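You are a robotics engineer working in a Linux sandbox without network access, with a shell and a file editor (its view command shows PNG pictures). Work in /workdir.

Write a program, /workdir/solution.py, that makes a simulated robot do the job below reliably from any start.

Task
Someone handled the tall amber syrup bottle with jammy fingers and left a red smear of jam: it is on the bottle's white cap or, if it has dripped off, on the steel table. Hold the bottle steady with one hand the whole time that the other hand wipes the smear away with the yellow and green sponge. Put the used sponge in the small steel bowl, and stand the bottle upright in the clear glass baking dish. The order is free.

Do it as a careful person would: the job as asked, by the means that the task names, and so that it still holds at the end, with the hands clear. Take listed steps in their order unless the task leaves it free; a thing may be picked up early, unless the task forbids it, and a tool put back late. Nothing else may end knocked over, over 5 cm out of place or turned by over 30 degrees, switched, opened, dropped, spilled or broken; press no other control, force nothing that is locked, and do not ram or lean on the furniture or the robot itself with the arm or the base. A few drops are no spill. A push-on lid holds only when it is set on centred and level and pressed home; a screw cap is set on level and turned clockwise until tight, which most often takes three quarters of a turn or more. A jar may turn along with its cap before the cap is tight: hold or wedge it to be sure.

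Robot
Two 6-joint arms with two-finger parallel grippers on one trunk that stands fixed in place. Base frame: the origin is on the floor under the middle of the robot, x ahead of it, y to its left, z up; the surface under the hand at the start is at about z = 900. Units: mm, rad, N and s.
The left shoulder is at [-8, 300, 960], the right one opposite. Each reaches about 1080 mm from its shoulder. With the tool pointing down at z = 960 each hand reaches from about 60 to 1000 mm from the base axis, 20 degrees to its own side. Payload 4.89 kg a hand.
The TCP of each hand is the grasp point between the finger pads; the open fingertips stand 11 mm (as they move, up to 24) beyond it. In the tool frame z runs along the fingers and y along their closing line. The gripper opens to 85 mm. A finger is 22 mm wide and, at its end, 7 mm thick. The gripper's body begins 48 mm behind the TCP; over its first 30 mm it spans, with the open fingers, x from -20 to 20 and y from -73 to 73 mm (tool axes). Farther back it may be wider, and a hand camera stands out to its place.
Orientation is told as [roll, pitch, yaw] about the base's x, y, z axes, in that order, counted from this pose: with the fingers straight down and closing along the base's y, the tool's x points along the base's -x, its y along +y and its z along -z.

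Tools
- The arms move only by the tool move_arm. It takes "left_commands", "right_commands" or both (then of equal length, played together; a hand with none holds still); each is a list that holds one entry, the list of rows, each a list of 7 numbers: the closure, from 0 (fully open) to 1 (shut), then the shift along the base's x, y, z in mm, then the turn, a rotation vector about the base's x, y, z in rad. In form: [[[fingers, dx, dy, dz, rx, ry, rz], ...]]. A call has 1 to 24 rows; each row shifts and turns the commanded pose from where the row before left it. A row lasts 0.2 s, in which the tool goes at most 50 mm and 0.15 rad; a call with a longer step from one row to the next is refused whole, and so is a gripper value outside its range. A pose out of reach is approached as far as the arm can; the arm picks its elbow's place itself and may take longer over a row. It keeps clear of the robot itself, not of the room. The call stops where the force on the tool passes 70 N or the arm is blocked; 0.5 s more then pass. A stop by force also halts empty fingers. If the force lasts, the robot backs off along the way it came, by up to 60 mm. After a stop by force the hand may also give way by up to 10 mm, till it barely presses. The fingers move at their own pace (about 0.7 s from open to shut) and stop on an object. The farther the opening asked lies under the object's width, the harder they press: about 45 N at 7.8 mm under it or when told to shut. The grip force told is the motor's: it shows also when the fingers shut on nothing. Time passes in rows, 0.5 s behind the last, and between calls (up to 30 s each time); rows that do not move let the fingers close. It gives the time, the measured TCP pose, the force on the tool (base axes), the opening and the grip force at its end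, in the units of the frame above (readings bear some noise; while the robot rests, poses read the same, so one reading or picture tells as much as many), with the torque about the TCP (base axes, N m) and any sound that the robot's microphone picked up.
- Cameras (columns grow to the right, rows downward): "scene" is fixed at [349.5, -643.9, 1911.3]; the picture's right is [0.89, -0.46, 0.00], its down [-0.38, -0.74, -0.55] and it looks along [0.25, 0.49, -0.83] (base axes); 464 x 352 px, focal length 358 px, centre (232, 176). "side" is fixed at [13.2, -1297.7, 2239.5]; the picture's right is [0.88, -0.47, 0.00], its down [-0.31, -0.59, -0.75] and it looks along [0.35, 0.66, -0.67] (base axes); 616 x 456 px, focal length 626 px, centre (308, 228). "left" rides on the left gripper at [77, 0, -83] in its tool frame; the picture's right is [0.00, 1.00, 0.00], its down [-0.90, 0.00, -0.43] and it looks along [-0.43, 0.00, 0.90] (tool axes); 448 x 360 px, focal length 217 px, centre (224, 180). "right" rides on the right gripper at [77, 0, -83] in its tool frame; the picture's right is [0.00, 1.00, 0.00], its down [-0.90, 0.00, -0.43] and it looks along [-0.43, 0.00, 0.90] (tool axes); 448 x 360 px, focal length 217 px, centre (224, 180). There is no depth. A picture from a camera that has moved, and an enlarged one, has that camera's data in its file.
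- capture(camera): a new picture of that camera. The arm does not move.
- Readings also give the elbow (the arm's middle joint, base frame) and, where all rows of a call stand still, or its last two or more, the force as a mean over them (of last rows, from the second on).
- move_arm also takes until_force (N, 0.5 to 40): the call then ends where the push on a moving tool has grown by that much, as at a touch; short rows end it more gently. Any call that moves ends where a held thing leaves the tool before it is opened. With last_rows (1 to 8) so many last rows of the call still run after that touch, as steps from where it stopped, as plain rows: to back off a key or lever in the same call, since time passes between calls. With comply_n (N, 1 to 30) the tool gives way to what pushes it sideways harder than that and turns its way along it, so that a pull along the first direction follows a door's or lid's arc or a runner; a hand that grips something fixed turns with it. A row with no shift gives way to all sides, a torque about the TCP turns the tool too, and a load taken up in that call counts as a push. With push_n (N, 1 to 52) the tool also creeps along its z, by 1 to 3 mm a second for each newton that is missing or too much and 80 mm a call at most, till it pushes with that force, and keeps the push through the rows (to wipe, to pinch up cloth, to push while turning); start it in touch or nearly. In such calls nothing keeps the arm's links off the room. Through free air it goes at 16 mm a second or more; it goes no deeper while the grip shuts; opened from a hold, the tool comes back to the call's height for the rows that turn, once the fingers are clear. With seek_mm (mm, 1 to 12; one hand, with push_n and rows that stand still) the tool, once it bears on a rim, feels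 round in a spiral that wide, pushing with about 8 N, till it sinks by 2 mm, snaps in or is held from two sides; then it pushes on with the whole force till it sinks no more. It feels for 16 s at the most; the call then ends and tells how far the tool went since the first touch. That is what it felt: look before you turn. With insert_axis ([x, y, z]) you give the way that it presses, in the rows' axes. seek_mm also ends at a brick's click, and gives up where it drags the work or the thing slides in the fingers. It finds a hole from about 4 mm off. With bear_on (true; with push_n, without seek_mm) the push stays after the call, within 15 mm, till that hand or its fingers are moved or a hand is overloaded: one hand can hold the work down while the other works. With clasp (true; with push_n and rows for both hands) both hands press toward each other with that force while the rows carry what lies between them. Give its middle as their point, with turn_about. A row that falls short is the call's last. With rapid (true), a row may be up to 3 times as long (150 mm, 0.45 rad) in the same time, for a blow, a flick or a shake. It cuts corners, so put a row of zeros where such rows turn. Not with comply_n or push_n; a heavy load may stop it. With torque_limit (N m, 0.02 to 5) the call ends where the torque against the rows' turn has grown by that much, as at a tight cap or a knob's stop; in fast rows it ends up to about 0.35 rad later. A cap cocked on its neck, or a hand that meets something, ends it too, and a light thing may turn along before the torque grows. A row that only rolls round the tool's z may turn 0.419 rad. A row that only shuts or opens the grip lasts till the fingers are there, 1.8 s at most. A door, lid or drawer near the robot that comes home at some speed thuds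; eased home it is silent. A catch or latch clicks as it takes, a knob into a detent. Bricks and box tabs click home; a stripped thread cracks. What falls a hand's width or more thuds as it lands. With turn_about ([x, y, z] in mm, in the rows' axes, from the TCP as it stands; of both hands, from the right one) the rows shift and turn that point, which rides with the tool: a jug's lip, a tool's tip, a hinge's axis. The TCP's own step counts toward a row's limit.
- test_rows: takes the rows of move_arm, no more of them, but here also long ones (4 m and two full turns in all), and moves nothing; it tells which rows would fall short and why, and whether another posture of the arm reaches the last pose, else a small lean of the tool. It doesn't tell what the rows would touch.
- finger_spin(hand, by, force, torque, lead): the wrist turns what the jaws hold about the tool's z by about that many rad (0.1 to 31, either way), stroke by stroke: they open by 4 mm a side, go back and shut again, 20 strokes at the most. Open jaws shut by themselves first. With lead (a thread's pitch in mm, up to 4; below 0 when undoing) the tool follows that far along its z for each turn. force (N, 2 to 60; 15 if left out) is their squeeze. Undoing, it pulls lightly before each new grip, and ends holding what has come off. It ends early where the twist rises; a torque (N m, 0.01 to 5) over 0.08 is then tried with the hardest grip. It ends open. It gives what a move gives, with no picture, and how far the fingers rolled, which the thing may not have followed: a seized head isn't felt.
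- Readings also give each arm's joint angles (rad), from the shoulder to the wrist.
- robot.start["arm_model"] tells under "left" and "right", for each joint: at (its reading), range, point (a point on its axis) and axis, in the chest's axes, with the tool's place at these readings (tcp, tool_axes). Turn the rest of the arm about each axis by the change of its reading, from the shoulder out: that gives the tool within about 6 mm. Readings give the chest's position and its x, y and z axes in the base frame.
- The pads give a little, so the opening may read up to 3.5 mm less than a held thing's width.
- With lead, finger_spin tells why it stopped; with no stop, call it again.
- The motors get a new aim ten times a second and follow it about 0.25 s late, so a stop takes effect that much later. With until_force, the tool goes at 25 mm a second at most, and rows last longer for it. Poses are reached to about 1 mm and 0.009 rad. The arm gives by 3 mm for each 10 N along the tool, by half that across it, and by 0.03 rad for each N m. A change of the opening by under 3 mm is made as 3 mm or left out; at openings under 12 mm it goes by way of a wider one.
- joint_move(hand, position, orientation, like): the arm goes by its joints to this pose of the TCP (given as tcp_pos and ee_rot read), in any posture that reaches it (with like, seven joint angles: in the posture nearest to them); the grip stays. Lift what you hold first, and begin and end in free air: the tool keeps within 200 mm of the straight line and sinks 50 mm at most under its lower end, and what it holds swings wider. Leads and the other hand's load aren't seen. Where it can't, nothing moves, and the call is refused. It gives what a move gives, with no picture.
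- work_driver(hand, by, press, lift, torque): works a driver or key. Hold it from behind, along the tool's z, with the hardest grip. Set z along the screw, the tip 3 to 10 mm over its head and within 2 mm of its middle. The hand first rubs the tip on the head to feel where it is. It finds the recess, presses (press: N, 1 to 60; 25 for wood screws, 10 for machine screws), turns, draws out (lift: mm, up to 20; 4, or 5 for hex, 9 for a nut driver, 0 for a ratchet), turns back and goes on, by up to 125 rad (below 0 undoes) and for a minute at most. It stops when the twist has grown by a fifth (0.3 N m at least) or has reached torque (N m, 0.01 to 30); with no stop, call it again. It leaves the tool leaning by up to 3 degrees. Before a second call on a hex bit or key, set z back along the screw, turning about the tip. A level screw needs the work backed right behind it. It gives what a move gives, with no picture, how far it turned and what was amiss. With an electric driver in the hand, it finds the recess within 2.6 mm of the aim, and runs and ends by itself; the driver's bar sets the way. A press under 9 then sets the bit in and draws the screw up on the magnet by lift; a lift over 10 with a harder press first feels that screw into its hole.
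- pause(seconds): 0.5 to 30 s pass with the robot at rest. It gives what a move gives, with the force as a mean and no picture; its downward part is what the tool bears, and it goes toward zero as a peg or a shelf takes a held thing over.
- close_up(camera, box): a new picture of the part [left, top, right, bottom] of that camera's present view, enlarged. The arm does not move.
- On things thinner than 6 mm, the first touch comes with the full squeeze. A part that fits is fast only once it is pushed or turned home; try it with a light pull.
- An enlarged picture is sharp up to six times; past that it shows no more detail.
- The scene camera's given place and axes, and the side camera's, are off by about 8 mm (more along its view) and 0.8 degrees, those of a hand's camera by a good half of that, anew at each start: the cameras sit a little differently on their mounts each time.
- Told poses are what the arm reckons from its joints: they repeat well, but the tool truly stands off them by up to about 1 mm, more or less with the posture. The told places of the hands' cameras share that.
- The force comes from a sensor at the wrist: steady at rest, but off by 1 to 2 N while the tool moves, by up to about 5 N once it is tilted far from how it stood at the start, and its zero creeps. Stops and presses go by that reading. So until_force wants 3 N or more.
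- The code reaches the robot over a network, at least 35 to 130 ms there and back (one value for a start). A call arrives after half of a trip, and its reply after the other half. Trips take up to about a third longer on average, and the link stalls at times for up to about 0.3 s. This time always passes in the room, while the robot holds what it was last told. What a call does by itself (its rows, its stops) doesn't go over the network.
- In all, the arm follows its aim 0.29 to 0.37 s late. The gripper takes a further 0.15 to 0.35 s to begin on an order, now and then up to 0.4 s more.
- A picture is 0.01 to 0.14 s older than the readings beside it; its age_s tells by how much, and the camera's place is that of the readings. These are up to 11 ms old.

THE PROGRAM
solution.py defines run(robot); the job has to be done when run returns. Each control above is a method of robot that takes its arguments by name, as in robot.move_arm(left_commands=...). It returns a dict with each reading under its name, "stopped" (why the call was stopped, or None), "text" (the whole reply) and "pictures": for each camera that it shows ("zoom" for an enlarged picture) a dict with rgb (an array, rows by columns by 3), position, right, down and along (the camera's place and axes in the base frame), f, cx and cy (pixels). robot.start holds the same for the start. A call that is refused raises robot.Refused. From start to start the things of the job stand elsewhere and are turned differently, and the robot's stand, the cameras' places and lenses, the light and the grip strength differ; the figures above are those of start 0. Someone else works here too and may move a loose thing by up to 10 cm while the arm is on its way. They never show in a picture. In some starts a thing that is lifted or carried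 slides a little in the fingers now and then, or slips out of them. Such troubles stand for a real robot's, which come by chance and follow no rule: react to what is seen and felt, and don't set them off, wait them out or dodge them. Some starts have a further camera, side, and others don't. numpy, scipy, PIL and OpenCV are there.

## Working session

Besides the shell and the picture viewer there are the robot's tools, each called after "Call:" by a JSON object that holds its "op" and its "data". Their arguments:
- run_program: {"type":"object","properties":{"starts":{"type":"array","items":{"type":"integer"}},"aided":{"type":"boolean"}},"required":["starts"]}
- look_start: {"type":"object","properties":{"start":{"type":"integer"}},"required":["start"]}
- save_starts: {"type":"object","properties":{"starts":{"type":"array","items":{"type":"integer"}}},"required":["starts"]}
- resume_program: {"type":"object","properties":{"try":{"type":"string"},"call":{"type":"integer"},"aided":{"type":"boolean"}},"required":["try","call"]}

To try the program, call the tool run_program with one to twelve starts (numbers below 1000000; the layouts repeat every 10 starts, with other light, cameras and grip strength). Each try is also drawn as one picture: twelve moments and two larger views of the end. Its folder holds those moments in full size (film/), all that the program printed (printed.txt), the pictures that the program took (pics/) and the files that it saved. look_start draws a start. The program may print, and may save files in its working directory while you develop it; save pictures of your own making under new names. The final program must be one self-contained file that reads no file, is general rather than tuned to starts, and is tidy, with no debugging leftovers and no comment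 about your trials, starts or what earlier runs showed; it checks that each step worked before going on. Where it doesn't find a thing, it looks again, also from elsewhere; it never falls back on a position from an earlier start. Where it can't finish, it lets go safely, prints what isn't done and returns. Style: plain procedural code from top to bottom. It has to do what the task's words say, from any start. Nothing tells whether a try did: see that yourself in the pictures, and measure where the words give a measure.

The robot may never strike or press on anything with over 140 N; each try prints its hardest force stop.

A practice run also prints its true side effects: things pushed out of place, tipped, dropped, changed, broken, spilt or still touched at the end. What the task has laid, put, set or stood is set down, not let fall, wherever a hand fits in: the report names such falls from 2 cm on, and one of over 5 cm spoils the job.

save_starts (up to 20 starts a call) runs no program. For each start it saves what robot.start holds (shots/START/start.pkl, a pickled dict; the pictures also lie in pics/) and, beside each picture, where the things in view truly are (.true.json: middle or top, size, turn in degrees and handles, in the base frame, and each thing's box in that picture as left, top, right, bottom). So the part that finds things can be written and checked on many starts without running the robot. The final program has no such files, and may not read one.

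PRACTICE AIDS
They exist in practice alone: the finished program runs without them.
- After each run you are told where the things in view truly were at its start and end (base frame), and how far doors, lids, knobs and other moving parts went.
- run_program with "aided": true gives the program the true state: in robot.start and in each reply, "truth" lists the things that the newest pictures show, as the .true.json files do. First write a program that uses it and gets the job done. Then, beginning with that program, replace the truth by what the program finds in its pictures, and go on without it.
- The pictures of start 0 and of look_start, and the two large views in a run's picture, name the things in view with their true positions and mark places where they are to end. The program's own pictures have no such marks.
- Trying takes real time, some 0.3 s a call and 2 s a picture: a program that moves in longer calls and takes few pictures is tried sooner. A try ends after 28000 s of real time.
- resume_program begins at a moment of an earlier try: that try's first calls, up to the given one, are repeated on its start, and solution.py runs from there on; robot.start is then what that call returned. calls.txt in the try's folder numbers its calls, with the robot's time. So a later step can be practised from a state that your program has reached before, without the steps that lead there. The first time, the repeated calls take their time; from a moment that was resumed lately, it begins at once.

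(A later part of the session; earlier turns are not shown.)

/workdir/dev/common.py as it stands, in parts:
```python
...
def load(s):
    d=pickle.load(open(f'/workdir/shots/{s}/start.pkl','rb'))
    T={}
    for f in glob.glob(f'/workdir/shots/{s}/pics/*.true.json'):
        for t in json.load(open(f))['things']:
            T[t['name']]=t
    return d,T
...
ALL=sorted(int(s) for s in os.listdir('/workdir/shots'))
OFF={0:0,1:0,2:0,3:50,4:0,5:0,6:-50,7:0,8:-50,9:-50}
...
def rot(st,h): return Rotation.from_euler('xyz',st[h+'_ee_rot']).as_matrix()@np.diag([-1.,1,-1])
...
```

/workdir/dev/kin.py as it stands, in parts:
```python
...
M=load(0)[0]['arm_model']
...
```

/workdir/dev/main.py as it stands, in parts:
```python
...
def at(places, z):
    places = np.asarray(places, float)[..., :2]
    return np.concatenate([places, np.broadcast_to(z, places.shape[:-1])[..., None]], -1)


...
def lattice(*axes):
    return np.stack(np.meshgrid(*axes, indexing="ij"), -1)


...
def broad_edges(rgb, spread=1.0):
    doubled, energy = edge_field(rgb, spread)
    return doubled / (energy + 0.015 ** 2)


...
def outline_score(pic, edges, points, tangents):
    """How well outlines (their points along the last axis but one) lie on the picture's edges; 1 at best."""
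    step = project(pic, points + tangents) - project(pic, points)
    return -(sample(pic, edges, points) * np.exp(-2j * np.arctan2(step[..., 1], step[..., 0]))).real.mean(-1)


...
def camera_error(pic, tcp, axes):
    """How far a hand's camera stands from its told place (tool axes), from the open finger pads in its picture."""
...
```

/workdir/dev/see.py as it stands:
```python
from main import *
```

```bash
cd /workdir; cat dev/wrap.py dev/build.sh dev/lg.sh dev/logsheet.py dev/common.py dev/kin.py; ls runs
```

```text
# ======== development wrapper ========
import sys, pickle, traceback
_run = run
class _Proxy:
    def __init__(s, r):
        s.r=r; s.start=r.start; s.Refused=r.Refused; s.txt=[]; s.log=[]; s.T={}; s.st=r.start; s.k=set(r.start); s.truth(r.start,'start')
        for c,p in r.start['pictures'].items(): s.log.append(('start',c,p,dict(s.T),s.light()))
    def light(s): return {k:v for k,v in s.st.items() if k not in('pictures','text','arm_model')}
    def truth(s,r,tag):
        for t in r.get('truth') or []:
            n=t['name'].split()[-1]
            if n in s.T and np.linalg.norm(np.subtract(s.T[n]['centre'],t['centre']))>1.5:
                h={'sponge':'right','bottle':'left'}.get(n);rel=np.subtract(t['centre'],s.st[h+'_tcp_pos']) if h else [999]
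                s.txt.append(f"   * {n} -> {t['centre']} {t.get('tilt','')}"+(f" rel {np.round(rel).astype(int).tolist()}" if np.linalg.norm(rel)<150 else ''))
            s.T[n]=t
    def __getattr__(s,name):
        def f(**k):
            fs=[x.name for x in traceback.extract_stack()[:-1]];fs=fs[fs.index('attempt')+1:] if 'attempt' in fs else fs[-1:]
            fs=[x for x in fs if x not in('send','glide','move','look','settle')];tag=fs[-1] if fs else '?'
            _before(s,name,k,fs)
            r=getattr(s.r,name)(**k)
            _after(s,name,k,fs,r)
            if 'time_s' in r:
                s.st=r
                extra=[(a,r[a]) for a in r if a not in s.k and not any(w in a for w in('allow','mean','stopped','so far'))]
                if name!='pause' or extra:
                    h=k.get('hand') or ('left' if 'left_commands' in k else 'right')
                    s.txt.append(' '.join(map(str,[r['time_s'],tag,h[0],(r['stopped'] or '-')[:110],*[r[h+a] for a in['_tcp_pos','_contact_force','_opening','_grasp_force']],extra])))
            for c,p in r.get('pictures',{}).items():
                s.truth(r,tag); s.log.append((tag,k['camera'] if c!='zoom' else 'zoom',p,dict(s.T),s.light()))
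            return r
        return f
def _before(s,name,k,fs): pass
def _after(s,name,k,fs,r): pass
def _trace(p,name):
    g=globals();fn=g[name]
    def f(*a,**k):
        r=fn(*a,**k)
        o=(r[0],len(r[1])) if name=='cap_dirt' else (len(r),r.mean(0) if len(r) else '') if name=='jam_on_table' else r
        with np.printoptions(precision=1,suppress=True,legacy='1.25'): p.txt.append(f"   > {name} {a[1] if name=='locate' else ''} {round(o,2) if isinstance(o,float) else o}".replace('array',''))
        return r
    g[name]=f
def run(robot):
    p=_Proxy(robot)
    for n in 'locate fit_bottle fit_bowl fit_sponge fit_splashback bottle_slide cap_dirt jam_on_table jam_on_cap make_room lower_bottle sponge_shift'.split():
        if n in globals(): _trace(p,n)
    _setup(p)
    try: _run(p)
    finally:
        pickle.dump(p.log,open('log.pkl','wb')); open('log.txt','w').write('\n'.join(p.txt)+'\n')
def _setup(p): pass
# usage: build.sh [extra files]  -> dev build with logging wrapper
cd /workdir/dev; cat main.py wrap.py "$@" > ../solution.py; python3 -m py_compile ../solution.py
sed 's/ \[\]$//; s/the force on the tool changed by as much[^[]*/TOUCH /; s/stopped in row/row/; s/(left hand)://; s/(right hand)://' $1/log.txt | sed -E 's/([0-9]{3})\.[0-9]/\1/g; s/,//g' | cut -c1-${2:-170}
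import sys
from common import *
nc=int(sys.argv[1]); sc=float(sys.argv[2]); tags=sys.argv[3].split(',')
ims=[]
for r in sys.argv[4:]:
  for e in pickle.load(open(r+'/log.pkl','rb')):
    if e[0]+':'+e[1] in tags or e[0] in tags:
        i=e[2]['rgb'].copy();k=sc*360/i.shape[0]; i=cv2.resize(i,None,fx=k,fy=k,interpolation=cv2.INTER_AREA if k<1 else cv2.INTER_CUBIC)
        cv2.putText(i,r.split('start')[-1]+' '+e[0]+':'+e[1],(2,12),0,0.4,(255,255,0),1); ims.append(i)
save('/workdir/dev/o.png',grid(ims,nc))
import pickle, json, glob, numpy as np, cv2
def load(s):
    d=pickle.load(open(f'/workdir/shots/{s}/start.pkl','rb'))
    T={}
    for f in glob.glob(f'/workdir/shots/{s}/pics/*.true.json'):
        for t in json.load(open(f))['things']:
            T[t['name']]=t
    return d,T
def save(name,rgb): cv2.imwrite(name,np.ascontiguousarray(rgb[...,::-1]) if rgb.ndim==3 else rgb)
def grid(ims,nc):
    h=max(i.shape[0] for i in ims); w=max(i.shape[1] for i in ims)
    nr=(len(ims)+nc-1)//nc
    o=np.zeros((nr*h,nc*w,3),np.uint8)
    for k,i in enumerate(ims):
        if i.ndim==2: i=np.dstack([i]*3)
        o[k//nc*h:k//nc*h+i.shape[0],k%nc*w:k%nc*w+i.shape[1]]=i
    return o
def ray(p,u,v):
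    d=np.array(p['along'])+np.array(p['right'])*(u-p['cx'])/p['f']+np.array(p['down'])*(v-p['cy'])/p['f']
    return d/np.linalg.norm(d)
def proj(p,X):
    d=np.asarray(X,float)-p['position']
    z=d@p['along']
    return np.stack([p['cx']+p['f']*(d@p['right'])/z,p['cy']+p['f']*(d@p['down'])/z],-1)
def onz(p,u,v,z):
    d=ray(p,u,v); return p['position']+d*(z-p['position'][2])/d[2]
def tri(obs):
    A=np.zeros((3,3));b=np.zeros(3)
    for p,u,v in obs:
        d=ray(p,u,v);M=np.eye(3)-np.outer(d,d);A+=M;b+=M@p['position']
    X=np.linalg.solve(A,b)
    return X.round(0),[np.round(proj(p,X)-[u,v],1) for p,u,v in obs]
def ortho(p,z,x0=100,x1=1100,y0=-800,y1=800,res=2):
    xs=np.arange(x1,x0,-res);ys=np.arange(y1,y0,-res)
    Y,X=np.meshgrid(ys,xs)
    uv=proj(p,np.stack([X,Y,np.full_like(X,z,dtype=float)],-1)).astype(np.float32)-0.5
    return cv2.remap(p['rgb'],uv[...,0],uv[...,1],cv2.INTER_LINEAR)
import os
ALL=sorted(int(s) for s in os.listdir('/workdir/shots'))
OFF={0:0,1:0,2:0,3:50,4:0,5:0,6:-50,7:0,8:-50,9:-50}
from scipy.spatial.transform import Rotation
def rot(st,h): return Rotation.from_euler('xyz',st[h+'_ee_rot']).as_matrix()@np.diag([-1.,1,-1])
def logs(pat='006_*'):
    for r in sorted(glob.glob('/workdir/runs/'+pat),key=lambda r:int(r.split('start')[-1])):
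        yield int(r.split('start')[-1]),pickle.load(open(r+'/log.pkl','rb'))
np.set_printoptions(linewidth=200,precision=1,suppress=True)
def calibrated(L):
    import see
    E={};out=[]
    for e in L:
        if e[0]=='survey' and e[1] in('left','right'): E[e[1]]=see.camera_error(e[2],np.array(e[4][e[1]+'_tcp_pos']),rot(e[4],e[1]))
    for e in L:
        p=dict(e[2],on_hand=e[1] in E,tag=e[0],cam=e[1],T=e[3],st=e[4])
        if p['on_hand']: p['position']=p['position']+rot(e[4],e[1])@E[e[1]]
        out.append(p)
    return out
from common import *
from scipy.spatial.transform import Rotation as Rot
from scipy.optimize import least_squares
M=load(0)[0]['arm_model']
def fk(h,q):
    m=M[h];R=np.eye(3);t=np.array([0,0,960.]);pts=[];ax=[]
    for i in range(7):
        p=np.array(m['point'][i]);a=np.array(m['axis'][i])
        pts.append(R@p+t);ax.append(R@a)
        Q=Rot.from_rotvec(a*(q[i]-m['at'][i])).as_matrix()
        t=t+R@(p-Q@p);R=R@Q
    return R@m['tcp']+t,R@np.array(m['tool_axes']).T,np.array(pts),np.array(ax)
def ik(h,p,R,q0):
    idx=[0,1,3,4,5,6];rg=np.array(M[h]['range'])[idx]
    def f(x):
        q=np.zeros(7);q[idx]=x;a,B,_,_=fk(h,q)
        return np.r_[(a-p)/200,Rot.from_matrix(B@R.T).as_rotvec()]
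    r=least_squares(f,np.clip(np.array(q0)[idx],rg[:,0]+1e-3,rg[:,1]-1e-3),bounds=rg.T);q=np.zeros(7);q[idx]=r.x
    return q,np.linalg.norm(r.fun)
def level(head,dip=0.0):
    z=np.array([np.cos(head)*np.cos(dip),np.sin(head)*np.cos(dip),-np.sin(dip)])
    y=np.array([np.sin(head),-np.cos(head),0]); return np.column_stack([np.cross(y,z),y,z])
def allik(h,p,R):
    out=[];rg=np.array(M[h]['range']);rng=np.random.default_rng(0)
    for k in range(30):
        q,e=ik(h,p,R,rng.uniform(rg[:,0],rg[:,1]))
        if e<2e-3 and not any(abs(q-o).max()<0.05 for o in out): out.append(q)
    return out
if __name__=='__main__':
  for hd in [-20,-45,-70,-90]:
    for back,z in [(0,1040),(130,1040),(130,1200)]:
        R=level(np.radians(hd),0.1);p=np.array([540,0,z])-back*R[:,2]*[1,1,0]
        for q in allik('left',p,R):
            pts=fk('left',q)[2]
            if abs(q[0])<1.6: print(hd,back,z,q.round(2),'elbow',pts[3].round(),'w1',pts[4].round(),'w2',pts[5].round(),'w3',pts[6].round())
003_start0
004_start0
005_start0
006_start1
006_start10
006_start2
006_start3
006_start4
006_start5
006_start6
006_start7
006_start8
006_start9
007_start1
008_start2
008_start7
008_start9
```

```bash
cd /workdir; sh dev/lg.sh runs/008_start9 160; ls runs/008_start9; cat runs/008_start9/printed.txt
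```

```text
1.6 survey l - [379 210 1345] [0.1 -0.2 -0.2] 85.2 0.1
3.0 survey r - [379 -230 1345] [1.4 -1.4 -0.7] 85.2 0.1
   > fit_splashback  874
   > locate bottle [480. -11.]
   > locate dish [630.  232.    0.3]
   > locate bowl [ 543. -500.]
   > locate sponge [ 486. -167.]
   > jam_on_table  (0 '')
   > jam_on_cap  True
23.2 take_bottle l - [420 190 1300] [-0.8 2.8 -2.9] 85.2 0.0
25.0 approach_bottle l - [375 96.9 1250] [0.6 2.1 -2.2] 85.2 0.1
   > fit_bottle  [477 -13.5]
35.3 approach_bottle l - [372 94.5 1067] [0.1 2.6 -1.8] 85.2 0.0
   > fit_bottle  [476 -13.2]
41.6 approach_bottle l - [427 36.7 1066] [0.0 2.7 -2.7] 85.2 0.1
   > fit_bottle  [478 -14.2]
45.8 approach_bottle l - [439 26.0 1067] [0.2 2.8 -2.3] 85.2 0.0
49.0 approach_bottle l - [459 5.2 1066] [0.3 3.2 -2.3] 85.2 0.1
52.1 approach_bottle l - [477 -13.9 1067] [0.3 2.9 -2.8] 85.2 0.0
55.1 set_opening l - [477 -13.5 1067] [0.2 3.0 -2.9] 78.5 23.8
57.3 travel r - [374 -230 1344] [0.5 0.2 -0.5] 85.2 0.1
   > jam_on_cap  True
   > jam_on_table  (0 '')
   > make_room  0.0
60.1 travel r - [374 -244 1344] [1.2 -0.2 -0.2] 85.2 0.0
61.9 travel r - [486 -244 1344] [0.7 -1.0 0.4] 85.2 0.0
65.6 travel r - [485 -243 1014] [1.1 -0.9 0.5] 85.2 0.1
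66.6 travel r - [485 -245 1014] [1.1 0.0 0.5] 85.2 0.1
68.3 travel r - [486 -166 1015] [0.5 -0.8 0.8] 85.2 0.0
   > fit_sponge  (([ 490 -166]) 0.3934506257583445 ([90. 60. 32.]))
   > make_room  0.39
71.3 travel r - [490 -166 1015] [0.5 -0.3 0.7] 85.2 0.0
   > fit_sponge  (([ 488 -164]) 0.3947911278930359 ([90. 60. 32.]))
73.7 travel r - [487 -165 1015] [0.8 -0.9 -0.5] 85.2 0.1
75.3 set_opening r - [487 -165 1015] [0.6 -0.9 -0.2] 80.0 0.1
79.7 take_sponge r - [488 -164 930] [0.7 -0.1 0.7] 80.0 0.0
82.4 set_opening r - [488 -164 932] [0.1 -0.7 5.5] 43.2 7.8
84.4 take_sponge r - [487 -164 1013] [1.2 -0.2 0.4] 42.5 6.7
86.1 travel r - [488 -244 1013] [0.1 -0.8 0.6] 42.5 6.2
87.1 travel r - [487 -243 1013] [0.3 -0.4 0.5] 42.5 6.4
91.1 travel r - [487 -244 1251] [0.1 -0.8 0.5] 42.5 6.8
92.1 travel r - [478 -243 1250] [0.4 -0.8 0.7] 42.5 6.2
94.4 travel r - [478 -91.4 1251] [-0.1 -0.4 0.3] 42.5 6.6
   * sponge -> [479 -93.0 1229]  rel [0 -2 -22]
   > cap_dirt  (([478 -14.4]) 2292)
97.7 scrub r - [478 -14.5 1250] [0.1 -0.6 0.5] 42.5 6.6
99.5 scrub r - [478 -14.5 1229] [0.3 -0.1 0.8] 42.5 6.3
104 scrub r - [478 -14.6 1226] [0.3 -0.1 -0.1] 42.5 6.5
110 scrub r - [479 -14.2 1224] [0.1 -0.4 0.3] 42.5 6.3
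115 scrub r - [478 -14.8 1222] [0.8 -0.4 0.4] 42.5 6.2
121 scrub r - [478 -14.8 1220] [-0.4 -1.0 0.9] 42.5 6.2
126 scrub r - [478 -14.5 1217] [0.9 -0.4 0.2] 42.5 5.7
132 scrub r - [478 -14.3 1215] [0.5 -0.5 0.4] 42.5 6.4
137 scrub r - [478 -14.2 1213] [0.8 -0.7 1.2] 42.8 6.9
142 scrub r row 23  TOUCH [480 -15.2 1211] [-0.9 -0.3 2.6] 42.8 6.8
148 scrub r - [480 -14.8 1207] [-0.2 -0.4 6.4] 43.2 7.7
153 scrub r - [480 -14.8 1206] [-0.2 -1.2 6.1] 43.2 7.8
159 scrub r - [481 -14.9 1206] [2.6 -2.9 5.7] 43.2 7.9
164 scrub r - [481 -15.3 1206] [2.2 -2.6 6.6] 43.2 7.8
166 scrub r - [480 -14.7 1249] [0.5 -0.2 0.4] 42.5 6.4
167 travel r - [478 -91.2 1250] [0.6 -0.4 1.1] 42.5 5.3
   > cap_dirt  (([478 -14.4]) 0)
   > make_room  0.0
171 travel r - [477 -244 1250] [0.0 -0.1 -0.5] 42.5 6.6
173 travel r - [489 -301 1250] [-0.3 -0.2 0.1] 42.5 6.4
176 travel r - [489 -299 1015] [0.3 -0.5 0.3] 42.5 6.2
179 travel r row 9  the arm was blocked (upper arm on something outside); the commanded pose is now [538 -483 1015] [0.2 -0.7 0.4] 42.5 6.5 [('the right upper a
182 travel r - [399 -244 1014] [0.2 -0.5 -0.1] 42.5 6.0 [('the right upper arm leant on something up to 18 N' '')]
187 lay_sponge r row 22  TOUCH [400 -243 937] [0.6 -1.1 1.4] 42.8 6.8
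189 set_opening r - [400 -243 937] [0.4 -1.0 0.3] 72.8 0.0
191 lay_sponge r - [399 -244 1014] [0.2 -0.6 0.7] 72.8 0.1
192 travel r - [399 -244 1013] [1.0 -0.4 0.4] 72.8 0.0
195 travel r - [399 -244 1345] [1.4 0.0 -0.9] 72.8 0.0
197 travel r - [374 -244 1345] [2.0 0.2 -0.4] 72.8 0.0
198 travel r - [373 -230 1345] [1.3 -0.5 -0.9] 72.8 0.3
   * sponge -> [402 -244 916] 
   > bottle_slide  0.0
203 carry_bottle l - [476 -13.3 1115] [-0.6 3.4 0.3] 78.0 23.9
   * bottle -> [480 -17.0 1038] 0 rel [3 -4 -78]
   > bottle_slide  41.0
207 set_opening l - [476 -13.1 1115] [0.1 2.3 -2.4] 85.2 0.1
212 withdraw_left l - [374 93.9 1111] [0.6 3.5 -2.3] 85.2 0.0
214 withdraw_left l - [373 94.3 1250] [-0.1 2.6 -2.3] 85.2 0.1
215 approach_bottle l - [372 94.0 1250] [0.1 3.0 -2.8] 85.2 0.2
   * bottle -> [479 -16.0 1037] 0
   > fit_bottle  [476.  -14.2]
226 approach_bottle l - [371 94.4 1067] [0.5 2.7 -1.9] 85.2 0.1
   > fit_bottle  [477 -15.5]
232 approach_bottle l - [428 35.2 1066] [-0.1 2.5 -2.0] 85.2 0.0
   > fit_bottle  [478 -16.1]
236 approach_bottle l - [440 23.9 1067] [0.5 2.7 -2.7] 85.2 0.0
239 approach_bottle l - [459 4.4 1066] [-0.5 2.7 -2.2] 85.2 0.1
242 approach_bottle l - [479 -16.2 1066] [-0.6 2.6 -2.0] 85.2 0.0
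246 set_opening l - [479 -16.2 1066] [-0.5 3.1 -2.1] 78.0 23.7
   > bottle_slide  0.0
249 carry_bottle l - [479 -16.1 1111] [0.1 2.6 -14.6] 78.0 23.5
   * bottle -> [479 -16.0 1082] 0 rel [0 0 -29]
   > bottle_slide  0.0
251 carry_bottle l - [479 -16.1 1152] [0.4 3.1 -14.0] 78.0 23.9
   * bottle -> [479 -16.0 1119] 1 rel [0 0 -34]
   > bottle_slide  1.0
256 carry_bottle l - [509 32.2 1152] [-0.6 2.9 -14.9] 78.0 23.4
   * bottle -> [509 32.0 1119] 1 rel [0 0 -33]
   > bottle_slide  1.0
261 carry_bottle l - [538 83.2 1151] [-0.1 2.9 -15.2] 78.0 23.2
   * bottle -> [539 83.0 1119] 0 rel [0 0 -34]
   > bottle_slide  1.0
265 carry_bottle l - [568 132 1152] [-0.6 2.9 -15.1] 78.0 23.6
   * bottle -> [568 132 1118] 0 rel [-1 0 -34]
   > bottle_slide  1.0
270 carry_bottle l - [599 183 1152] [-0.7 3.0 -15.0] 78.0 23.9
   * bottle -> [599 183 1118] 1 rel [0 0 -34]
   > bottle_slide  1.0
274 carry_bottle l - [630 232 1152] [-1.0 3.6 -15.2] 78.0 23.5
   * bottle -> [630 232 1118] 1 rel [-1 0 -34]
   > bottle_slide  1.0
278 travel r - [374 -99.7 1344] [1.2 -0.3 -0.4] 72.8 0.1
   > locate dish [627.  226.    0.4]
   > bottle_slide  1.0
290 lower_bottle l row 14  TOUCH [630 232 1099] [-0.5 3.1 -15.8] 78.0 22.7
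   * bottle -> [630 232 1060] 1 rel [-1 0 -40]
   > bottle_slide  8.0
   > lower_bottle  24.9
293 travel r - [374 -229 1344] [1.8 0.2 -0.6] 72.8 0.1
   > bottle_slide  8.0
297 carry_bottle l - [626 226 1099] [-1.9 3.1 -15.2] 78.0 23.4
   * bottle -> [626 226 1059] 1 rel [-1 0 -40]
   > bottle_slide  8.0
300 travel r - [373 -100 1344] [1.5 -0.7 -0.7] 72.8 0.0
   > locate dish [627.  226.    0.4]
   > bottle_slide  8.0
310 lower_bottle l row 7  TOUCH [626 225 1081] [-0.2 3.1 -11.3] 78.0 23.0
   * bottle -> [626 225 1041] 1 rel [-1 0 -40]
   > bottle_slide  8.0
   > lower_bottle  6.4
314 set_opening l - [626 225 1081] [-1.3 3.6 -3.0] 85.2 0.0
318 withdraw_left l - [483 272 1082] [-0.8 3.6 -3.1] 85.2 0.0 [('the left upper arm leant on something up to 11 N' '')]
320 withdraw_left l - [482 272 1250] [-0.9 3.7 -3.1] 85.2 0.1 [('the left upper arm leant on something up to 23 N' '')]
322 stand_bottle r - [373 -100 1344] [2.0 -0.5 -0.5] 72.8 0.0 [('the left upper arm leant on something up to 9 N' '')]
   * bottle -> [629 224 1040] 0
   > fit_bottle  [630.  223]
323 stand_bottle r - [373 -100 1344] [1.9 -0.5 -0.7] 72.8 0.1 [('the left upper arm leant on something up to 9 N' '')]
   > locate dish [636.  226.    0.3]
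calls.txt
film
film.png
log.pkl
log.txt
pics
printed.txt
solution.py
Not done: putting the sponge in the bowl (the right hand didn't get to [ 543. -500. 1015.]: stopped in row 9 (right hand): the arm was blocked (upper arm on something outside); the commanded pose is now the measured one).
```

```bash
cd /workdir/dev; cat > t1.py <<'E'
from common import *
L=pickle.load(open('/workdir/runs/008_start9/log.pkl','rb'))
for e in L[-8:]:
    print(e[0],e[1],e[4]['time_s'],e[4]['left_joint angles'],e[4]['left_elbow'],e[4]['right_joint angles'],[k for k in e[4] if 'leant' in k])
print(L[-1][3])
E
python3 t1.py; grep -n "leant" ../runs/*/log.txt | cut -c1-330; grep -n "17[0-9]\.\|18[0-3]\." ../runs/008_start9/calls.txt | cut -c1-200; ls ../runs/006_start9 ../runs/006_start6; cat ../runs/006_start6/printed.txt | grep -i -n "leant\|blocked" | cut -c1-400
```

```text
look_toward scene 302.0 [-0.044, -0.035, 0.0, 2.032, 0.321, -1.213, -0.037] [45.8, 411.9, 1385.1] [0.4, -0.347, 0.0, 1.517, 1.637, 1.41, -0.314] []
look_toward side 302.0 [-0.044, -0.035, 0.0, 2.032, 0.321, -1.213, -0.037] [45.8, 411.9, 1385.1] [0.4, -0.347, 0.0, 1.517, 1.637, 1.41, -0.314] []
bottle_slide left 308.7 [-0.044, -0.035, 0.0, 2.032, 0.321, -1.213, -0.037] [45.0, 412.0, 1385.0] [0.4, -0.347, 0.0, 1.517, 1.637, 1.41, -0.314] []
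bottle_slide left 312.1 [-0.042, -0.014, 0.0, 2.063, 0.375, -1.215, -0.037] [54.9, 413.0, 1385.0] [0.4, -0.347, 0.0, 1.517, 1.637, 1.41, -0.314] []
stand_bottle left 322.0 [-0.342, -0.539, 0.0, 1.986, -0.25, -0.918, -0.075] [-143.0, 339.8, 1324.9] [0.4, -0.347, 0.0, 1.517, 1.637, 1.41, -0.314] ['the left upper arm leant on something, up to 9 N']
stand_bottle right 323.7 [-0.342, -0.539, 0.0, 1.986, -0.25, -0.918, -0.075] [-143.0, 339.8, 1324.9] [0.4, -0.347, 0.0, 1.517, 1.637, 1.41, -0.314] ['the left upper arm leant on something, up to 9 N']
stand_bottle scene 323.7 [-0.342, -0.539, 0.0, 1.986, -0.25, -0.918, -0.075] [-143.0, 339.8, 1324.9] [0.4, -0.347, 0.0, 1.517, 1.637, 1.41, -0.314] ['the left upper arm leant on something, up to 9 N']
stand_bottle side 323.7 [-0.342, -0.539, 0.0, 1.986, -0.25, -0.918, -0.075] [-143.0, 339.8, 1324.9] [0.4, -0.347, 0.0, 1.517, 1.637, 1.41, -0.314] ['the left upper arm leant on something, up to 9 N']
{'bottle': {'name': 'corn syrup bottle', 'centre': [629.0, 224.0, 1040.0], 'size': [80.0, 80.0, 275.0], 'yaw': 63.0, 'tilt': 0, 'foot_top_z': [903.0, 1178.0]}, 'sponge': {'name': 'bench sponge', 'centre': [402.0, -244.0, 916.0], 'corners': [[447.0, -274.0, 917.0], [447.0, -214.0, 903.0], [357.0, -215.0, 903.0], [357.0, -275.0, 903.0]], 'top_z': 932.0}, 'bowl': {'name': 'prep bowl', 'centre': [535.0, -495.0, 930.0], 'size': [142.0, 142.0, 59.0], 'yaw': 49.0, 'tilt': 0, 'foot_top_z': [900.0, 959.0]}, 'dish': {'name': 'glass baking dish', 'centre': [635.0, 232.0, 928.0], 'size': [325.0, 225.0, 56.0], 'yaw': -159.0, 'tilt': 0, 'foot_top_z': [900.0, 956.0]}, 'pack': {'name': 'coffee filter pack', 'centre': [735.0, 535.0, 964.0], 'size': [225.0, 167.0, 128.0], 'yaw': 0.0, 'tilt': 0, 'foot_top_z': [900.0, 1028.0]}}
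../runs/006_start3/log.txt:38:99.6 r stopped in row 5 (right hand): the arm was blocked (hand on something outside); the commanded pose is now the  [662.0, -106.0, 1165.3] [-0.3, 0.6, 0.0] 40.0 3.8 [('the right wrist leant on something, up to 80 N', ''), ('hardest press of base, trunk or arm so far', '79 N'), ('stops so far', 1)
../runs/006_start3/log.txt:39:101.7 r - [661.6, -106.0, 1165.4] [-0.2, 0.5, -0.4] 72.9 0.1 [('the right wrist leant on something, up to 54 N', ''), ('heard', 'thud'), ('hardest press of base, trunk or arm so far', '79 N'), ('stops so far', 1)]
../runs/006_start3/log.txt:40:102.7 r - [661.1, -105.8, 1165.5] [-0.2, 0.5, -0.3] 72.9 0.1 [('right hand out of reach, approached as far as the arm can', 'row 1 (row 1: joint 6 at its end (1 is at the shoulder); short by 13.0 mm and 0.14 rad)'), ('the right wrist leant on something, up to 49 N', ''), ('hardest press of base, tru
../runs/006_start3/log.txt:43:103.7 r - [662.2, -105.8, 1165.5] [0.2, 0.3, -0.5] 72.9 0.1 [('right hand out of reach, approached as far as the arm can', 'row 1 (row 1: joint 6 at its end (1 is at the shoulder); short by 14.0 mm and 0.14 rad)'), ('the right wrist leant on something, up to 50 N', ''), ('hardest press of base, trun
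../runs/006_start3/log.txt:44:108.5 r - [443.6, -130.0, 1346.2] [-0.1, -0.3, -0.6] 72.9 0.0 [('the right wrist leant on something, up to 39 N', ''), ('hardest press of base, trunk or arm so far', '79 N'), ('stops so far', 1)]
../runs/006_start8/log.txt:50:95.5 l stopped in row 5 (left hand): the arm was blocked; the commanded pose is now the measured one [555.6, 288.3, 1065.9] [-3.0, -1.5, -3.6] 85.3 0.2 [('the left upper arm leant on something, up to 45 N', ''), ('stops so far', 1)]
../runs/006_start9/log.txt:32:74.1 r stopped in row 6 (right hand): the arm was blocked (upper arm on something outside); the commanded pose is now [520.6, -446.9, 1016.0] [-0.1, -0.2, 0.5] 40.5 7.1 [('the right upper arm leant on something, up to 76 N', ''), ('hardest press of base, trunk or arm so far', '43 N'), ('stops so far
../runs/006_start9/log.txt:34:75.3 r stopped in row 2 (right hand): the arm was blocked (upper arm on something outside); the commanded pose is now [522.5, -451.6, 1016.3] [0.8, -1.0, 0.3] 40.5 6.9 [('the right upper arm leant on something, up to 109 N', ''), ('hardest press of base, trunk or arm so far', '109 N'), ('stops so fa
../runs/006_start9/log.txt:35:76.4 r stopped in row 2 (right hand): the arm was blocked (upper arm on something outside); the commanded pose is now [523.9, -453.9, 1013.1] [0.9, -0.5, 0.1] 40.5 7.4 [('the right upper arm leant on something, up to 144 N', ''), ('hardest press of base, trunk or arm so far', '139 N'), ('stops so fa
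../runs/006_start9/log.txt:36:77.5 r stopped in row 3 (right hand): the arm was blocked (upper arm on something outside); the commanded pose is now [524.0, -452.9, 1010.8] [0.7, 0.1, 0.2] 40.5 6.9 [('the right upper arm leant on something, up to 151 N', ''), ('hardest press of base, trunk or arm so far', '150 N'), ('stops so far
../runs/006_start9/log.txt:37:79.5 r - [523.9, -452.7, 1011.0] [0.5, 0.0, -0.1] 72.5 0.0 [('the right upper arm leant on something, up to 70 N', ''), ('hardest press of base, trunk or arm so far', '150 N'), ('stops so far', 4)]
../runs/006_start9/log.txt:38:83.0 r stopped in row 2 (right hand): the arm was blocked (upper arm on something outside); the commanded pose is now [524.5, -453.8, 1013.9] [0.7, -0.5, 0.1] 72.5 0.0 [('the right upper arm leant on something, up to 151 N', ''), ('hardest press of base, trunk or arm so far', '151 N'), ('stops so fa
../runs/006_start9/log.txt:40:84.1 r stopped in row 2 (right hand): the arm was blocked (upper arm on something outside); the commanded pose is now [524.5, -450.8, 1013.3] [0.6, -0.6, 0.6] 72.5 0.0 [('the right upper arm leant on something, up to 118 N', ''), ('hardest press of base, trunk or arm so far', '151 N'), ('stops so fa
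../runs/006_start9/log.txt:41:87.3 r - [441.5, -130.6, 1350.8] [0.3, -0.3, 0.1] 72.5 0.1 [('the right upper arm leant on something, up to 60 N', ''), ('hardest press of base, trunk or arm so far', '151 N'), ('stops so far', 6)]
../runs/006_start9/log.txt:50:103.1 l stopped in row 7 (left hand): the arm was blocked; the commanded pose is now the measured one [539.6, 274.3, 1063.4] [-0.3, 3.0, -3.0] 85.2 0.0 [('the left upper arm leant on something, up to 39 N', ''), ('hardest press of base, trunk or arm so far', '151 N'), ('stops so far', 7)]
../runs/008_start9/log.txt:67:179.1 travel r stopped in row 9 (right hand): the arm was blocked (upper arm on something outside); the commanded pose is now [538.8, -483.8, 1015.7] [0.2, -0.7, 0.4] 42.5 6.5 [('the right upper arm leant on something, up to 40 N', '')]
../runs/008_start9/log.txt:68:182.3 travel r - [399.9, -244.3, 1014.6] [0.2, -0.5, -0.1] 42.5 6.0 [('the right upper arm leant on something, up to 18 N', '')]
../runs/008_start9/log.txt:137:318.7 withdraw_left l - [483.0, 272.2, 1082.3] [-0.8, 3.6, -3.1] 85.2 0.0 [('the left upper arm leant on something, up to 11 N', '')]
../runs/008_start9/log.txt:138:320.9 withdraw_left l - [482.9, 272.1, 1250.0] [-0.9, 3.7, -3.1] 85.2 0.1 [('the left upper arm leant on something, up to 23 N', '')]
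../runs/008_start9/log.txt:139:322.0 stand_bottle r - [373.1, -100.1, 1344.5] [2.0, -0.5, -0.5] 72.8 0.0 [('the left upper arm leant on something, up to 9 N', '')]
../runs/008_start9/log.txt:142:323.7 stand_bottle r - [373.1, -100.1, 1344.5] [1.9, -0.5, -0.7] 72.8 0.1 [('the left upper arm leant on something, up to 9 N', '')]
73:73 171.6 s move_arm
74:74 173.0 s move_arm
75:75 176.4 s move_arm
76:76 179.1 s move_arm
77:77 182.3 s move_arm
../runs/006_start6:
calls.txt
film
film.png
log.pkl
log.txt
pics
printed.txt
solution.py

../runs/006_start9:
calls.txt
film
film.png
log.pkl
log.txt
pics
printed.txt
solution.py
```

```bash
cd /workdir/dev; python3 - <<'E'
from kin import *
for h in M:
    print(h)
    for k in M[h]: print(k, np.round(np.array(M[h][k]),3).tolist())
E
```

```text
left
at [0.518, -0.02, 0.0, 1.137, 1.116, 1.571, 0.518]
range [[-2.967, 2.967], [-1.658, 1.955], [0.0, 0.0], [0.035, 2.862], [-1.152, 4.765], [-2.967, 2.967], [-3.054, 3.054]]
point [[60.0, 420.0, 0.0], [-8.4, 300.1, 0.0], [-8.4, 300.1, 0.0], [49.1, 418.2, 424.9], [355.1, 243.7, 597.0], [292.2, 133.3, 597.0], [379.0, 83.8, 496.9]]
axis [[0.0, 0.0, -1.0], [0.495, 0.869, 0.0], [0.0, 0.0, 0.0], [0.495, 0.869, 0.0], [-0.495, -0.869, 0.0], [0.869, -0.495, -0.0], [0.0, -0.0, 1.0]]Traceback (most recent call last):
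    return bound(*args, **kwds)
numpy._core._exceptions._UFuncOutputCastingError: Cannot cast ufunc 'multiply' output from dtype('float64') to dtype('bool') with casting rule 'same_kind'

During handling of the above exception, another exception occurred:

Traceback (most recent call last):
  File "<stdin>", line 4, in <module>
numpy._core._exceptions._UFuncOutputCastingError: Cannot cast ufunc 'multiply' output from dtype('float64') to dtype('bool') with casting rule 'same_kind'
```

```bash
cd /workdir/dev; cat > t2.py <<'E'
from common import *
import see
from see import *
for s in ALL:
    d,T=load(s); o=OFF[s%10]; res=[]
    for h in('left','right'):
        p=d['pictures'][h]; e=camera_error(p,np.array(d[h+'_tcp_pos']),rot(d,h))
        p=dict(p,position=p['position']+rot(d,h)@e)
        edges=broad_edges(p['rgb']); xs=np.arange(100,340,1.0)
        sc=outline_score(p,edges,at(lattice(xs,np.arange(-500,500,10.)),900),np.array([0,1.,0]))
        sc=ndimage.gaussian_filter1d(sc,2)
        xs2=np.arange(800,1030,1.0)
        sc2=ndimage.gaussian_filter1d(sum(outline_score(p,edges,at(lattice(xs2,np.arange(-500,500,10.)),900+hh),np.array([0,1.,0])) for hh in (6,106)),4)
        res+=[f"{h} tcp {d[h+'_tcp_pos'][0]:.0f} edge {xs[sc.argmax()]-o:.0f} ({sc.max():.2f}) wall {xs2[sc2.argmax()]-o:.0f} ({sc2.max():.2f})"]
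    print(s,o,*res)
E
python3 t2.py
```

```text
0 0 left tcp 379 edge 226 (0.80) wall 931 (1.03) right tcp 326 edge 224 (0.68) wall 923 (1.06)
1 0 left tcp 352 edge 224 (0.76) wall 923 (1.16) right tcp 358 edge 223 (0.79) wall 923 (1.06)
2 0 left tcp 370 edge 224 (0.77) wall 931 (1.04) right tcp 313 edge 222 (0.76) wall 910 (1.09)
3 50 left tcp 367 edge 222 (0.73) wall 918 (0.99) right tcp 355 edge 219 (0.76) wall 903 (0.67)
4 0 left tcp 366 edge 186 (0.75) wall 897 (1.04) right tcp 371 edge 223 (0.76) wall 924 (1.13)
5 0 left tcp 376 edge 221 (0.78) wall 912 (1.09) right tcp 382 edge 221 (0.61) wall 913 (1.16)
6 -50 left tcp 379 edge 225 (0.79) wall 925 (0.91) right tcp 337 edge 220 (0.72) wall 911 (1.05)
7 0 left tcp 347 edge 219 (0.72) wall 905 (0.85) right tcp 351 edge 217 (0.77) wall 902 (1.14)
8 -50 left tcp 359 edge 215 (0.79) wall 904 (1.18) right tcp 335 edge 215 (0.75) wall 898 (1.23)
9 -50 left tcp 383 edge 226 (0.76) wall 922 (0.97) right tcp 379 edge 238 (0.09) wall 914 (1.09)
10 0 left tcp 375 edge 196 (0.76) wall 925 (1.01) right tcp 333 edge 225 (0.74) wall 927 (1.08)
11 0 left tcp 373 edge 221 (0.76) wall 915 (1.20) right tcp 334 edge 183 (0.72) wall 922 (1.12)
12 0 left tcp 370 edge 188 (0.77) wall 911 (1.09) right tcp 376 edge 223 (0.63) wall 918 (1.13)
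13 50 left tcp 366 edge 219 (0.82) wall 914 (1.21) right tcp 342 edge 219 (0.74) wall 910 (1.11)
14 0 left tcp 363 edge 192 (0.74) wall 927 (1.06) right tcp 348 edge 186 (0.74) wall 911 (0.94)
15 0 left tcp 367 edge 191 (0.75) wall 919 (1.09) right tcp 316 edge 219 (0.72) wall 910 (1.14)
16 -50 left tcp 376 edge 221 (0.78) wall 911 (0.94) right tcp 352 edge 222 (0.79) wall 916 (1.12)
17 0 left tcp 358 edge 189 (0.72) wall 911 (0.92) right tcp 361 edge 223 (0.78) wall 921 (1.15)
18 -50 left tcp 357 edge 223 (0.77) wall 1048 (1.08) right tcp 353 edge 223 (0.75) wall 924 (0.99)
19 -50 left tcp 382 edge 240 (0.11) wall 916 (0.95) right tcp 342 edge 222 (0.72) wall 911 (0.98)
20 0 left tcp 385 edge 197 (0.76) wall 919 (1.07) right tcp 330 edge 181 (0.75) wall 915 (1.28)
21 0 left tcp 366 edge 219 (0.75) wall 915 (1.14) right tcp 345 edge 183 (0.73) wall 910 (0.95)
22 0 left tcp 371 edge 217 (0.76) wall 908 (1.04) right tcp 321 edge 220 (0.74) wall 913 (1.19)
23 50 left tcp 358 edge 222 (0.76) wall 915 (1.13) right tcp 337 edge 219 (0.72) wall 908 (0.91)
24 0 left tcp 368 edge 219 (0.77) wall 909 (1.23) right tcp 363 edge 217 (0.74) wall 905 (1.09)
25 0 left tcp 381 edge 226 (0.79) wall 922 (1.12) right tcp 335 edge 221 (0.69) wall 915 (1.17)
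26 -50 left tcp 374 edge 217 (0.78) wall 909 (1.12) right tcp 318 edge 221 (0.69) wall 910 (1.11)
27 0 left tcp 346 edge 184 (0.76) wall 910 (1.04) right tcp 364 edge 190 (0.76) wall 915 (1.09)
28 -50 left tcp 359 edge 220 (0.72) wall 915 (1.06) right tcp 340 edge 223 (0.72) wall 926 (0.98)
29 -50 left tcp 384 edge 249 (0.12) wall 924 (1.01) right tcp 322 edge 224 (0.70) wall 923 (1.16)
100030 0 left tcp 380 edge 223 (0.80) wall 917 (0.92) right tcp 387 edge 221 (0.59) wall 918 (1.09)
200031 0 left tcp 358 edge 220 (0.69) wall 920 (1.12) right tcp 339 edge 216 (0.75) wall 906 (1.30)
300032 0 left tcp 373 edge 220 (0.75) wall 913 (1.13) right tcp 328 edge 218 (0.71) wall 904 (1.16)
400033 50 left tcp 373 edge 220 (0.78) wall 914 (1.09) right tcp 360 edge 221 (0.74) wall 907 (0.74)
500034 0 left tcp 341 edge 187 (0.68) wall 924 (1.10) right tcp 358 edge 216 (0.77) wall 905 (1.10)
600035 0 left tcp 382 edge 220 (0.82) wall 906 (1.11) right tcp 323 edge 220 (0.66) wall 912 (1.19)
700036 -50 left tcp 376 edge 225 (0.80) wall 920 (1.10) right tcp 336 edge 220 (0.72) wall 911 (1.19)
800037 0 left tcp 360 edge 219 (0.72) wall 906 (0.93) right tcp 346 edge 186 (0.70) wall 911 (1.10)
900038 -50 left tcp 375 edge 228 (0.20) wall 914 (0.94) right tcp 353 edge 215 (0.72) wall 907 (1.07)
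999999 -50 left tcp 383 edge 248 (0.12) wall 914 (0.95) right tcp 337 edge 222 (0.72) wall 922 (1.13)
```

View /workdir/runs/008_start9/film.png

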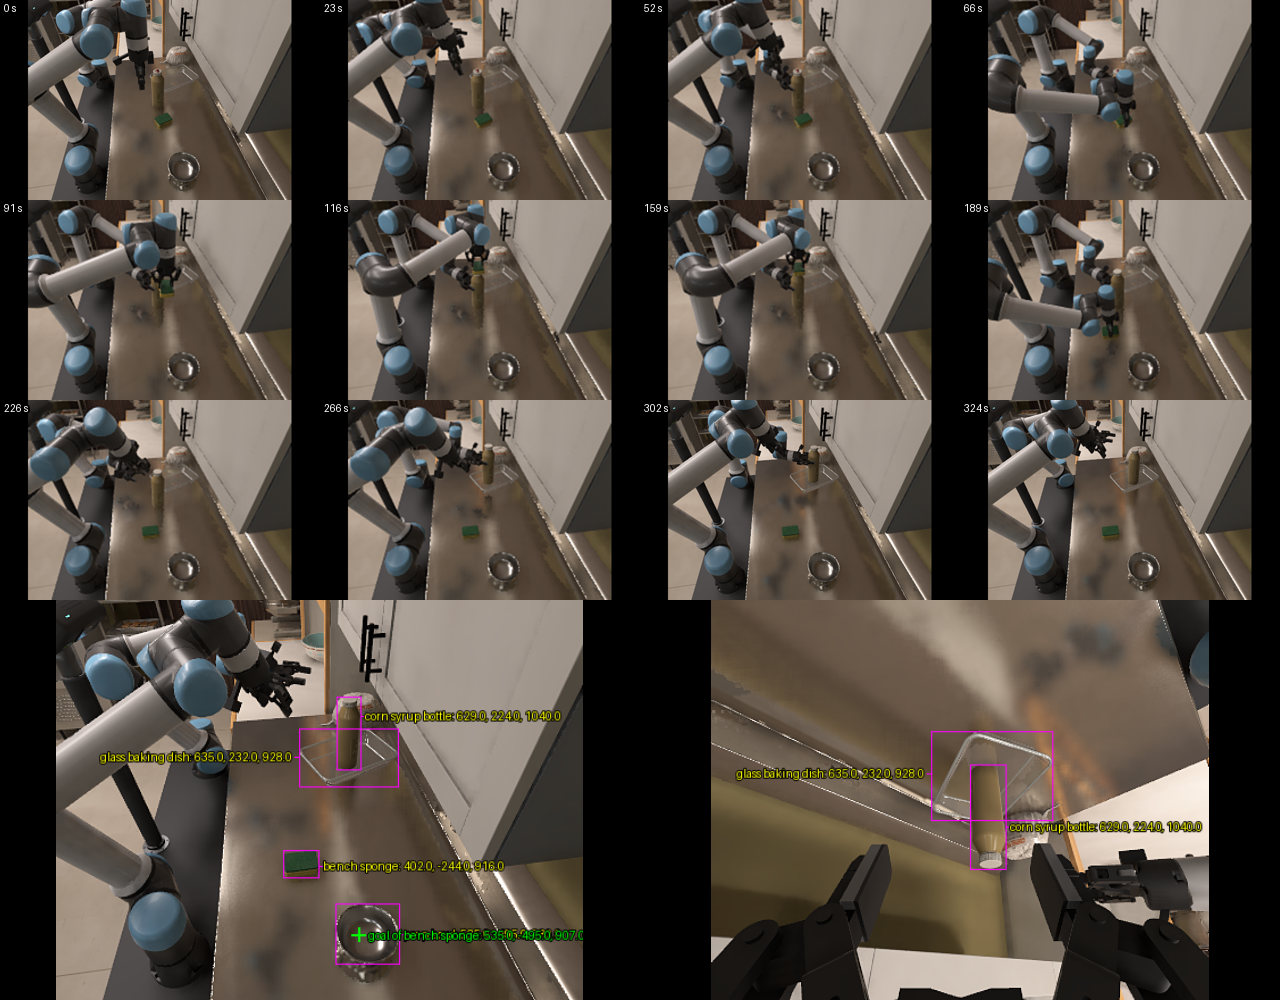

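```bash
cd /workdir; sh dev/lg.sh runs/008_start2 120 | grep -v "travel\|approach_bottle" | sed -n 1,200p
```

```text
1.6 survey l - [379 210 1345] [-0.5 -0.1 0.4] 85.2 0.1
2.9 survey r - [379 -230 1345] [-1.2 -0.7 0.6] 85.2 0.0
   > fit_splashback  916
   > locate bottle [531.   4.]
   > locate dish [747.  250.    1.4]
   > locate bowl [ 744. -443.]
   > locate sponge [ 588. -395.]
   > jam_on_table  (0 '')
   > jam_on_cap  True
21.6 take_bottle l - [419 190 1299] [-0.2 -2.2 3.6] 85.2 0.1
   > fit_bottle  [527  10.9]
   > fit_bottle  [527   9.7]
   > fit_bottle  [527   9.3]
53.7 set_opening l - [527 9.4 1066] [-2.3 -1.8 2.8] 78.5 38.2
   > jam_on_cap  True
   > jam_on_table  (0 '')
   > make_room  0.0
   > fit_sponge  (([ 597 -390]) 1.4840579690393427 ([90. 60. 32.]))
   > make_room  1.48
   > fit_sponge  (([ 597 -392]) 1.4827889727799202 ([90. 60. 32.]))
73.0 set_opening r - [597 -391 1015] [0.1 -0.3 0.4] 80.4 0.0
77.3 take_sponge r - [597 -391 930] [0.5 -0.3 0.7] 79.9 0.0
79.3 set_opening r - [597 -392 932] [0.6 0.0 5.6] 42.5 8.0
81.3 take_sponge r - [597 -391 1012] [0.4 -0.2 -0.3] 42.0 6.7
   * sponge -> [528 -68.0 1229]  rel [0 0 -22]
   > cap_dirt  (([529   9.2]) 2246)
95.3 scrub r - [529 9.7 1250] [0.4 -0.3 0.1] 42.0 6.0
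97.0 scrub r - [529 9.5 1229] [0.3 -0.2 0.6] 42.0 6.5
102 scrub r - [529 8.7 1226] [0.0 -0.4 0.2] 42.0 5.8
107 scrub r - [529 8.7 1223] [0.2 -0.4 0.1] 42.0 5.9
113 scrub r - [529 8.7 1221] [0.3 -0.1 0.2] 42.0 6.7
118 scrub r - [529 8.7 1219] [0.2 -0.2 0.3] 42.0 6.5
123 scrub r - [529 8.5 1217] [0.3 -0.3 0.1] 42.0 6.4
129 scrub r - [529 9.0 1215] [0.6 -0.6 0.7] 42.0 6.6
134 scrub r - [529 8.9 1212] [1.0 -1.0 1.6] 42.0 6.6
139 scrub r - [529 8.4 1211] [0.7 -0.7 2.5] 42.0 7.1
143 scrub r row 17  TOUCH [531 8.2 1210] [-0.8 -0.3 3.0] 42.0 7.6
149 scrub r - [530 8.1 1206] [0.0 -0.3 5.9] 42.5 8.6
154 scrub r - [531 7.9 1206] [0.6 -1.1 5.7] 42.5 8.3
160 scrub r - [531 7.5 1206] [2.4 -2.5 5.6] 42.5 8.4
165 scrub r - [531 7.0 1206] [2.4 -2.6 6.1] 42.5 8.5
166 scrub r - [531 8.3 1248] [0.3 -0.2 -0.2] 42.0 6.3
   > cap_dirt  (([529   9.2]) 0)
   > make_room  0.0
   * sponge -> [744 -443 992]  rel [1 0 -23]
   > fit_bowl  [ 741 -433]
186 lay_sponge r row 18  TOUCH [742 -433 951] [0.6 -0.2 2.3] 42.0 7.0
188 set_opening r - [741 -433 950] [0.2 -0.1 0.6] 72.0 0.0
190 lay_sponge r - [741 -433 1015] [0.5 -0.3 -0.1] 72.0 0.0
   * sponge -> [744 -434 938]  rel [3 0 -78]
   > fit_sponge  (([ 743 -432]) 3.1193740337733167 ([90. 60. 32.]))
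   > fit_bowl  [ 740 -433]
   > bottle_slide  0.0
204 carry_bottle l - [527 9.6 1111] [0.0 -2.6 -9.5] 78.0 36.8
   * bottle -> [530 8.0 1047] 0 rel [2 -2 -65]
   > bottle_slide  33.0
207 lower_bottle l row 4  TOUCH [528 9.4 1102] [1.2 -3.0 -5.3] 78.0 37.2
   * bottle -> [530 7.0 1037] 0 rel [2 -2 -65]
   > bottle_slide  33.0
   > lower_bottle  2.0
210 set_opening l - [528 9.5 1101] [0.5 -2.9 2.9] 85.2 0.0
214 withdraw_left l - [416 109 1102] [0.6 -3.2 3.0] 85.2 0.0
216 withdraw_left l - [415 109 1249] [0.6 -2.9 3.1] 85.2 0.0
   > fit_bottle  [529.   10.2]
   > fit_bottle  [529   8.9]
   > fit_bottle  [529   7.8]
247 set_opening l - [529 8.1 1067] [0.3 -2.5 3.2] 78.5 37.4
   > bottle_slide  0.0
250 carry_bottle l - [529 8.2 1111] [0.2 -2.5 -9.4] 78.5 37.6
   * bottle -> [531 7.0 1082] 0 rel [1 -1 -30]
   > bottle_slide  0.0
253 carry_bottle l - [529 7.5 1152] [0.5 -2.5 -9.1] 78.5 37.5
   * bottle -> [530 7.0 1122] 0 rel [1 -1 -30]
   > bottle_slide  0.0
257 carry_bottle l row 12  TOUCH [559 42.1 1152] [0.4 -2.4 -9.4] 78.5 37.4
258 carry_bottle l - [555 37.4 1152] [0.5 -2.0 -8.6] 78.0 38.7
   * bottle -> [557 36.0 1118] 1 rel [1 -1 -34]
   > bottle_slide  3.0
262 carry_bottle l - [594 79.0 1152] [0.0 -2.7 -8.8] 78.0 38.2
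   * bottle -> [595 78.0 1119] 1 rel [1 -1 -34]
   > bottle_slide  3.0
267 carry_bottle l - [632 122 1152] [-0.2 -2.9 -9.3] 78.0 37.4
   * bottle -> [634 122 1119] 1 rel [2 0 -33]
   > bottle_slide  2.0
271 carry_bottle l - [670 165 1151] [-0.1 -2.6 -8.9] 78.0 38.0
   * bottle -> [673 165 1118] 1 rel [2 -1 -34]
   > bottle_slide  2.0
274 carry_bottle l row 5  TOUCH [680 175 1151] [0.1 -2.3 -8.8] 78.0 37.7
275 carry_bottle l - [676 170 1152] [-0.1 -2.3 -8.9] 78.0 37.6
   * bottle -> [678 170 1115] 1 rel [2 -1 -37]
   > bottle_slide  7.0
277 carry_bottle l - [675 171 1158] [0.0 -2.1 -8.8] 78.0 37.5
   * bottle -> [677 171 1121] 1 rel [1 0 -37]
   > bottle_slide  6.0
281 carry_bottle l - [711 210 1158] [-0.5 -2.7 -8.7] 78.0 37.7
   * bottle -> [713 210 1121] 2 rel [2 -1 -37]
   > bottle_slide  6.0
286 carry_bottle l - [746 250 1158] [-0.1 -2.5 -8.6] 78.0 37.2
   * bottle -> [748 250 1121] 1 rel [2 -1 -38]
   > bottle_slide  6.0
   > locate dish [741.  247.    1.5]
   > bottle_slide  7.0
301 lower_bottle l row 20  TOUCH [747 250 1078] [0.3 -2.5 -4.0] 78.0 37.4
   * bottle -> [748 250 1041] 1 rel [1 0 -37]
   > bottle_slide  6.0
   > lower_bottle  4.3
304 set_opening l - [746 250 1078] [0.2 -2.0 3.8] 85.2 0.1
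308 withdraw_left l - [600 286 1078] [0.4 -2.1 3.8] 85.2 0.0
310 withdraw_left l - [600 286 1250] [-0.1 -1.9 3.7] 85.2 0.0
   * bottle -> [751 250 1040] 0
   > fit_bottle  [750 251]
   > locate dish [741.  250.    1.5]
```

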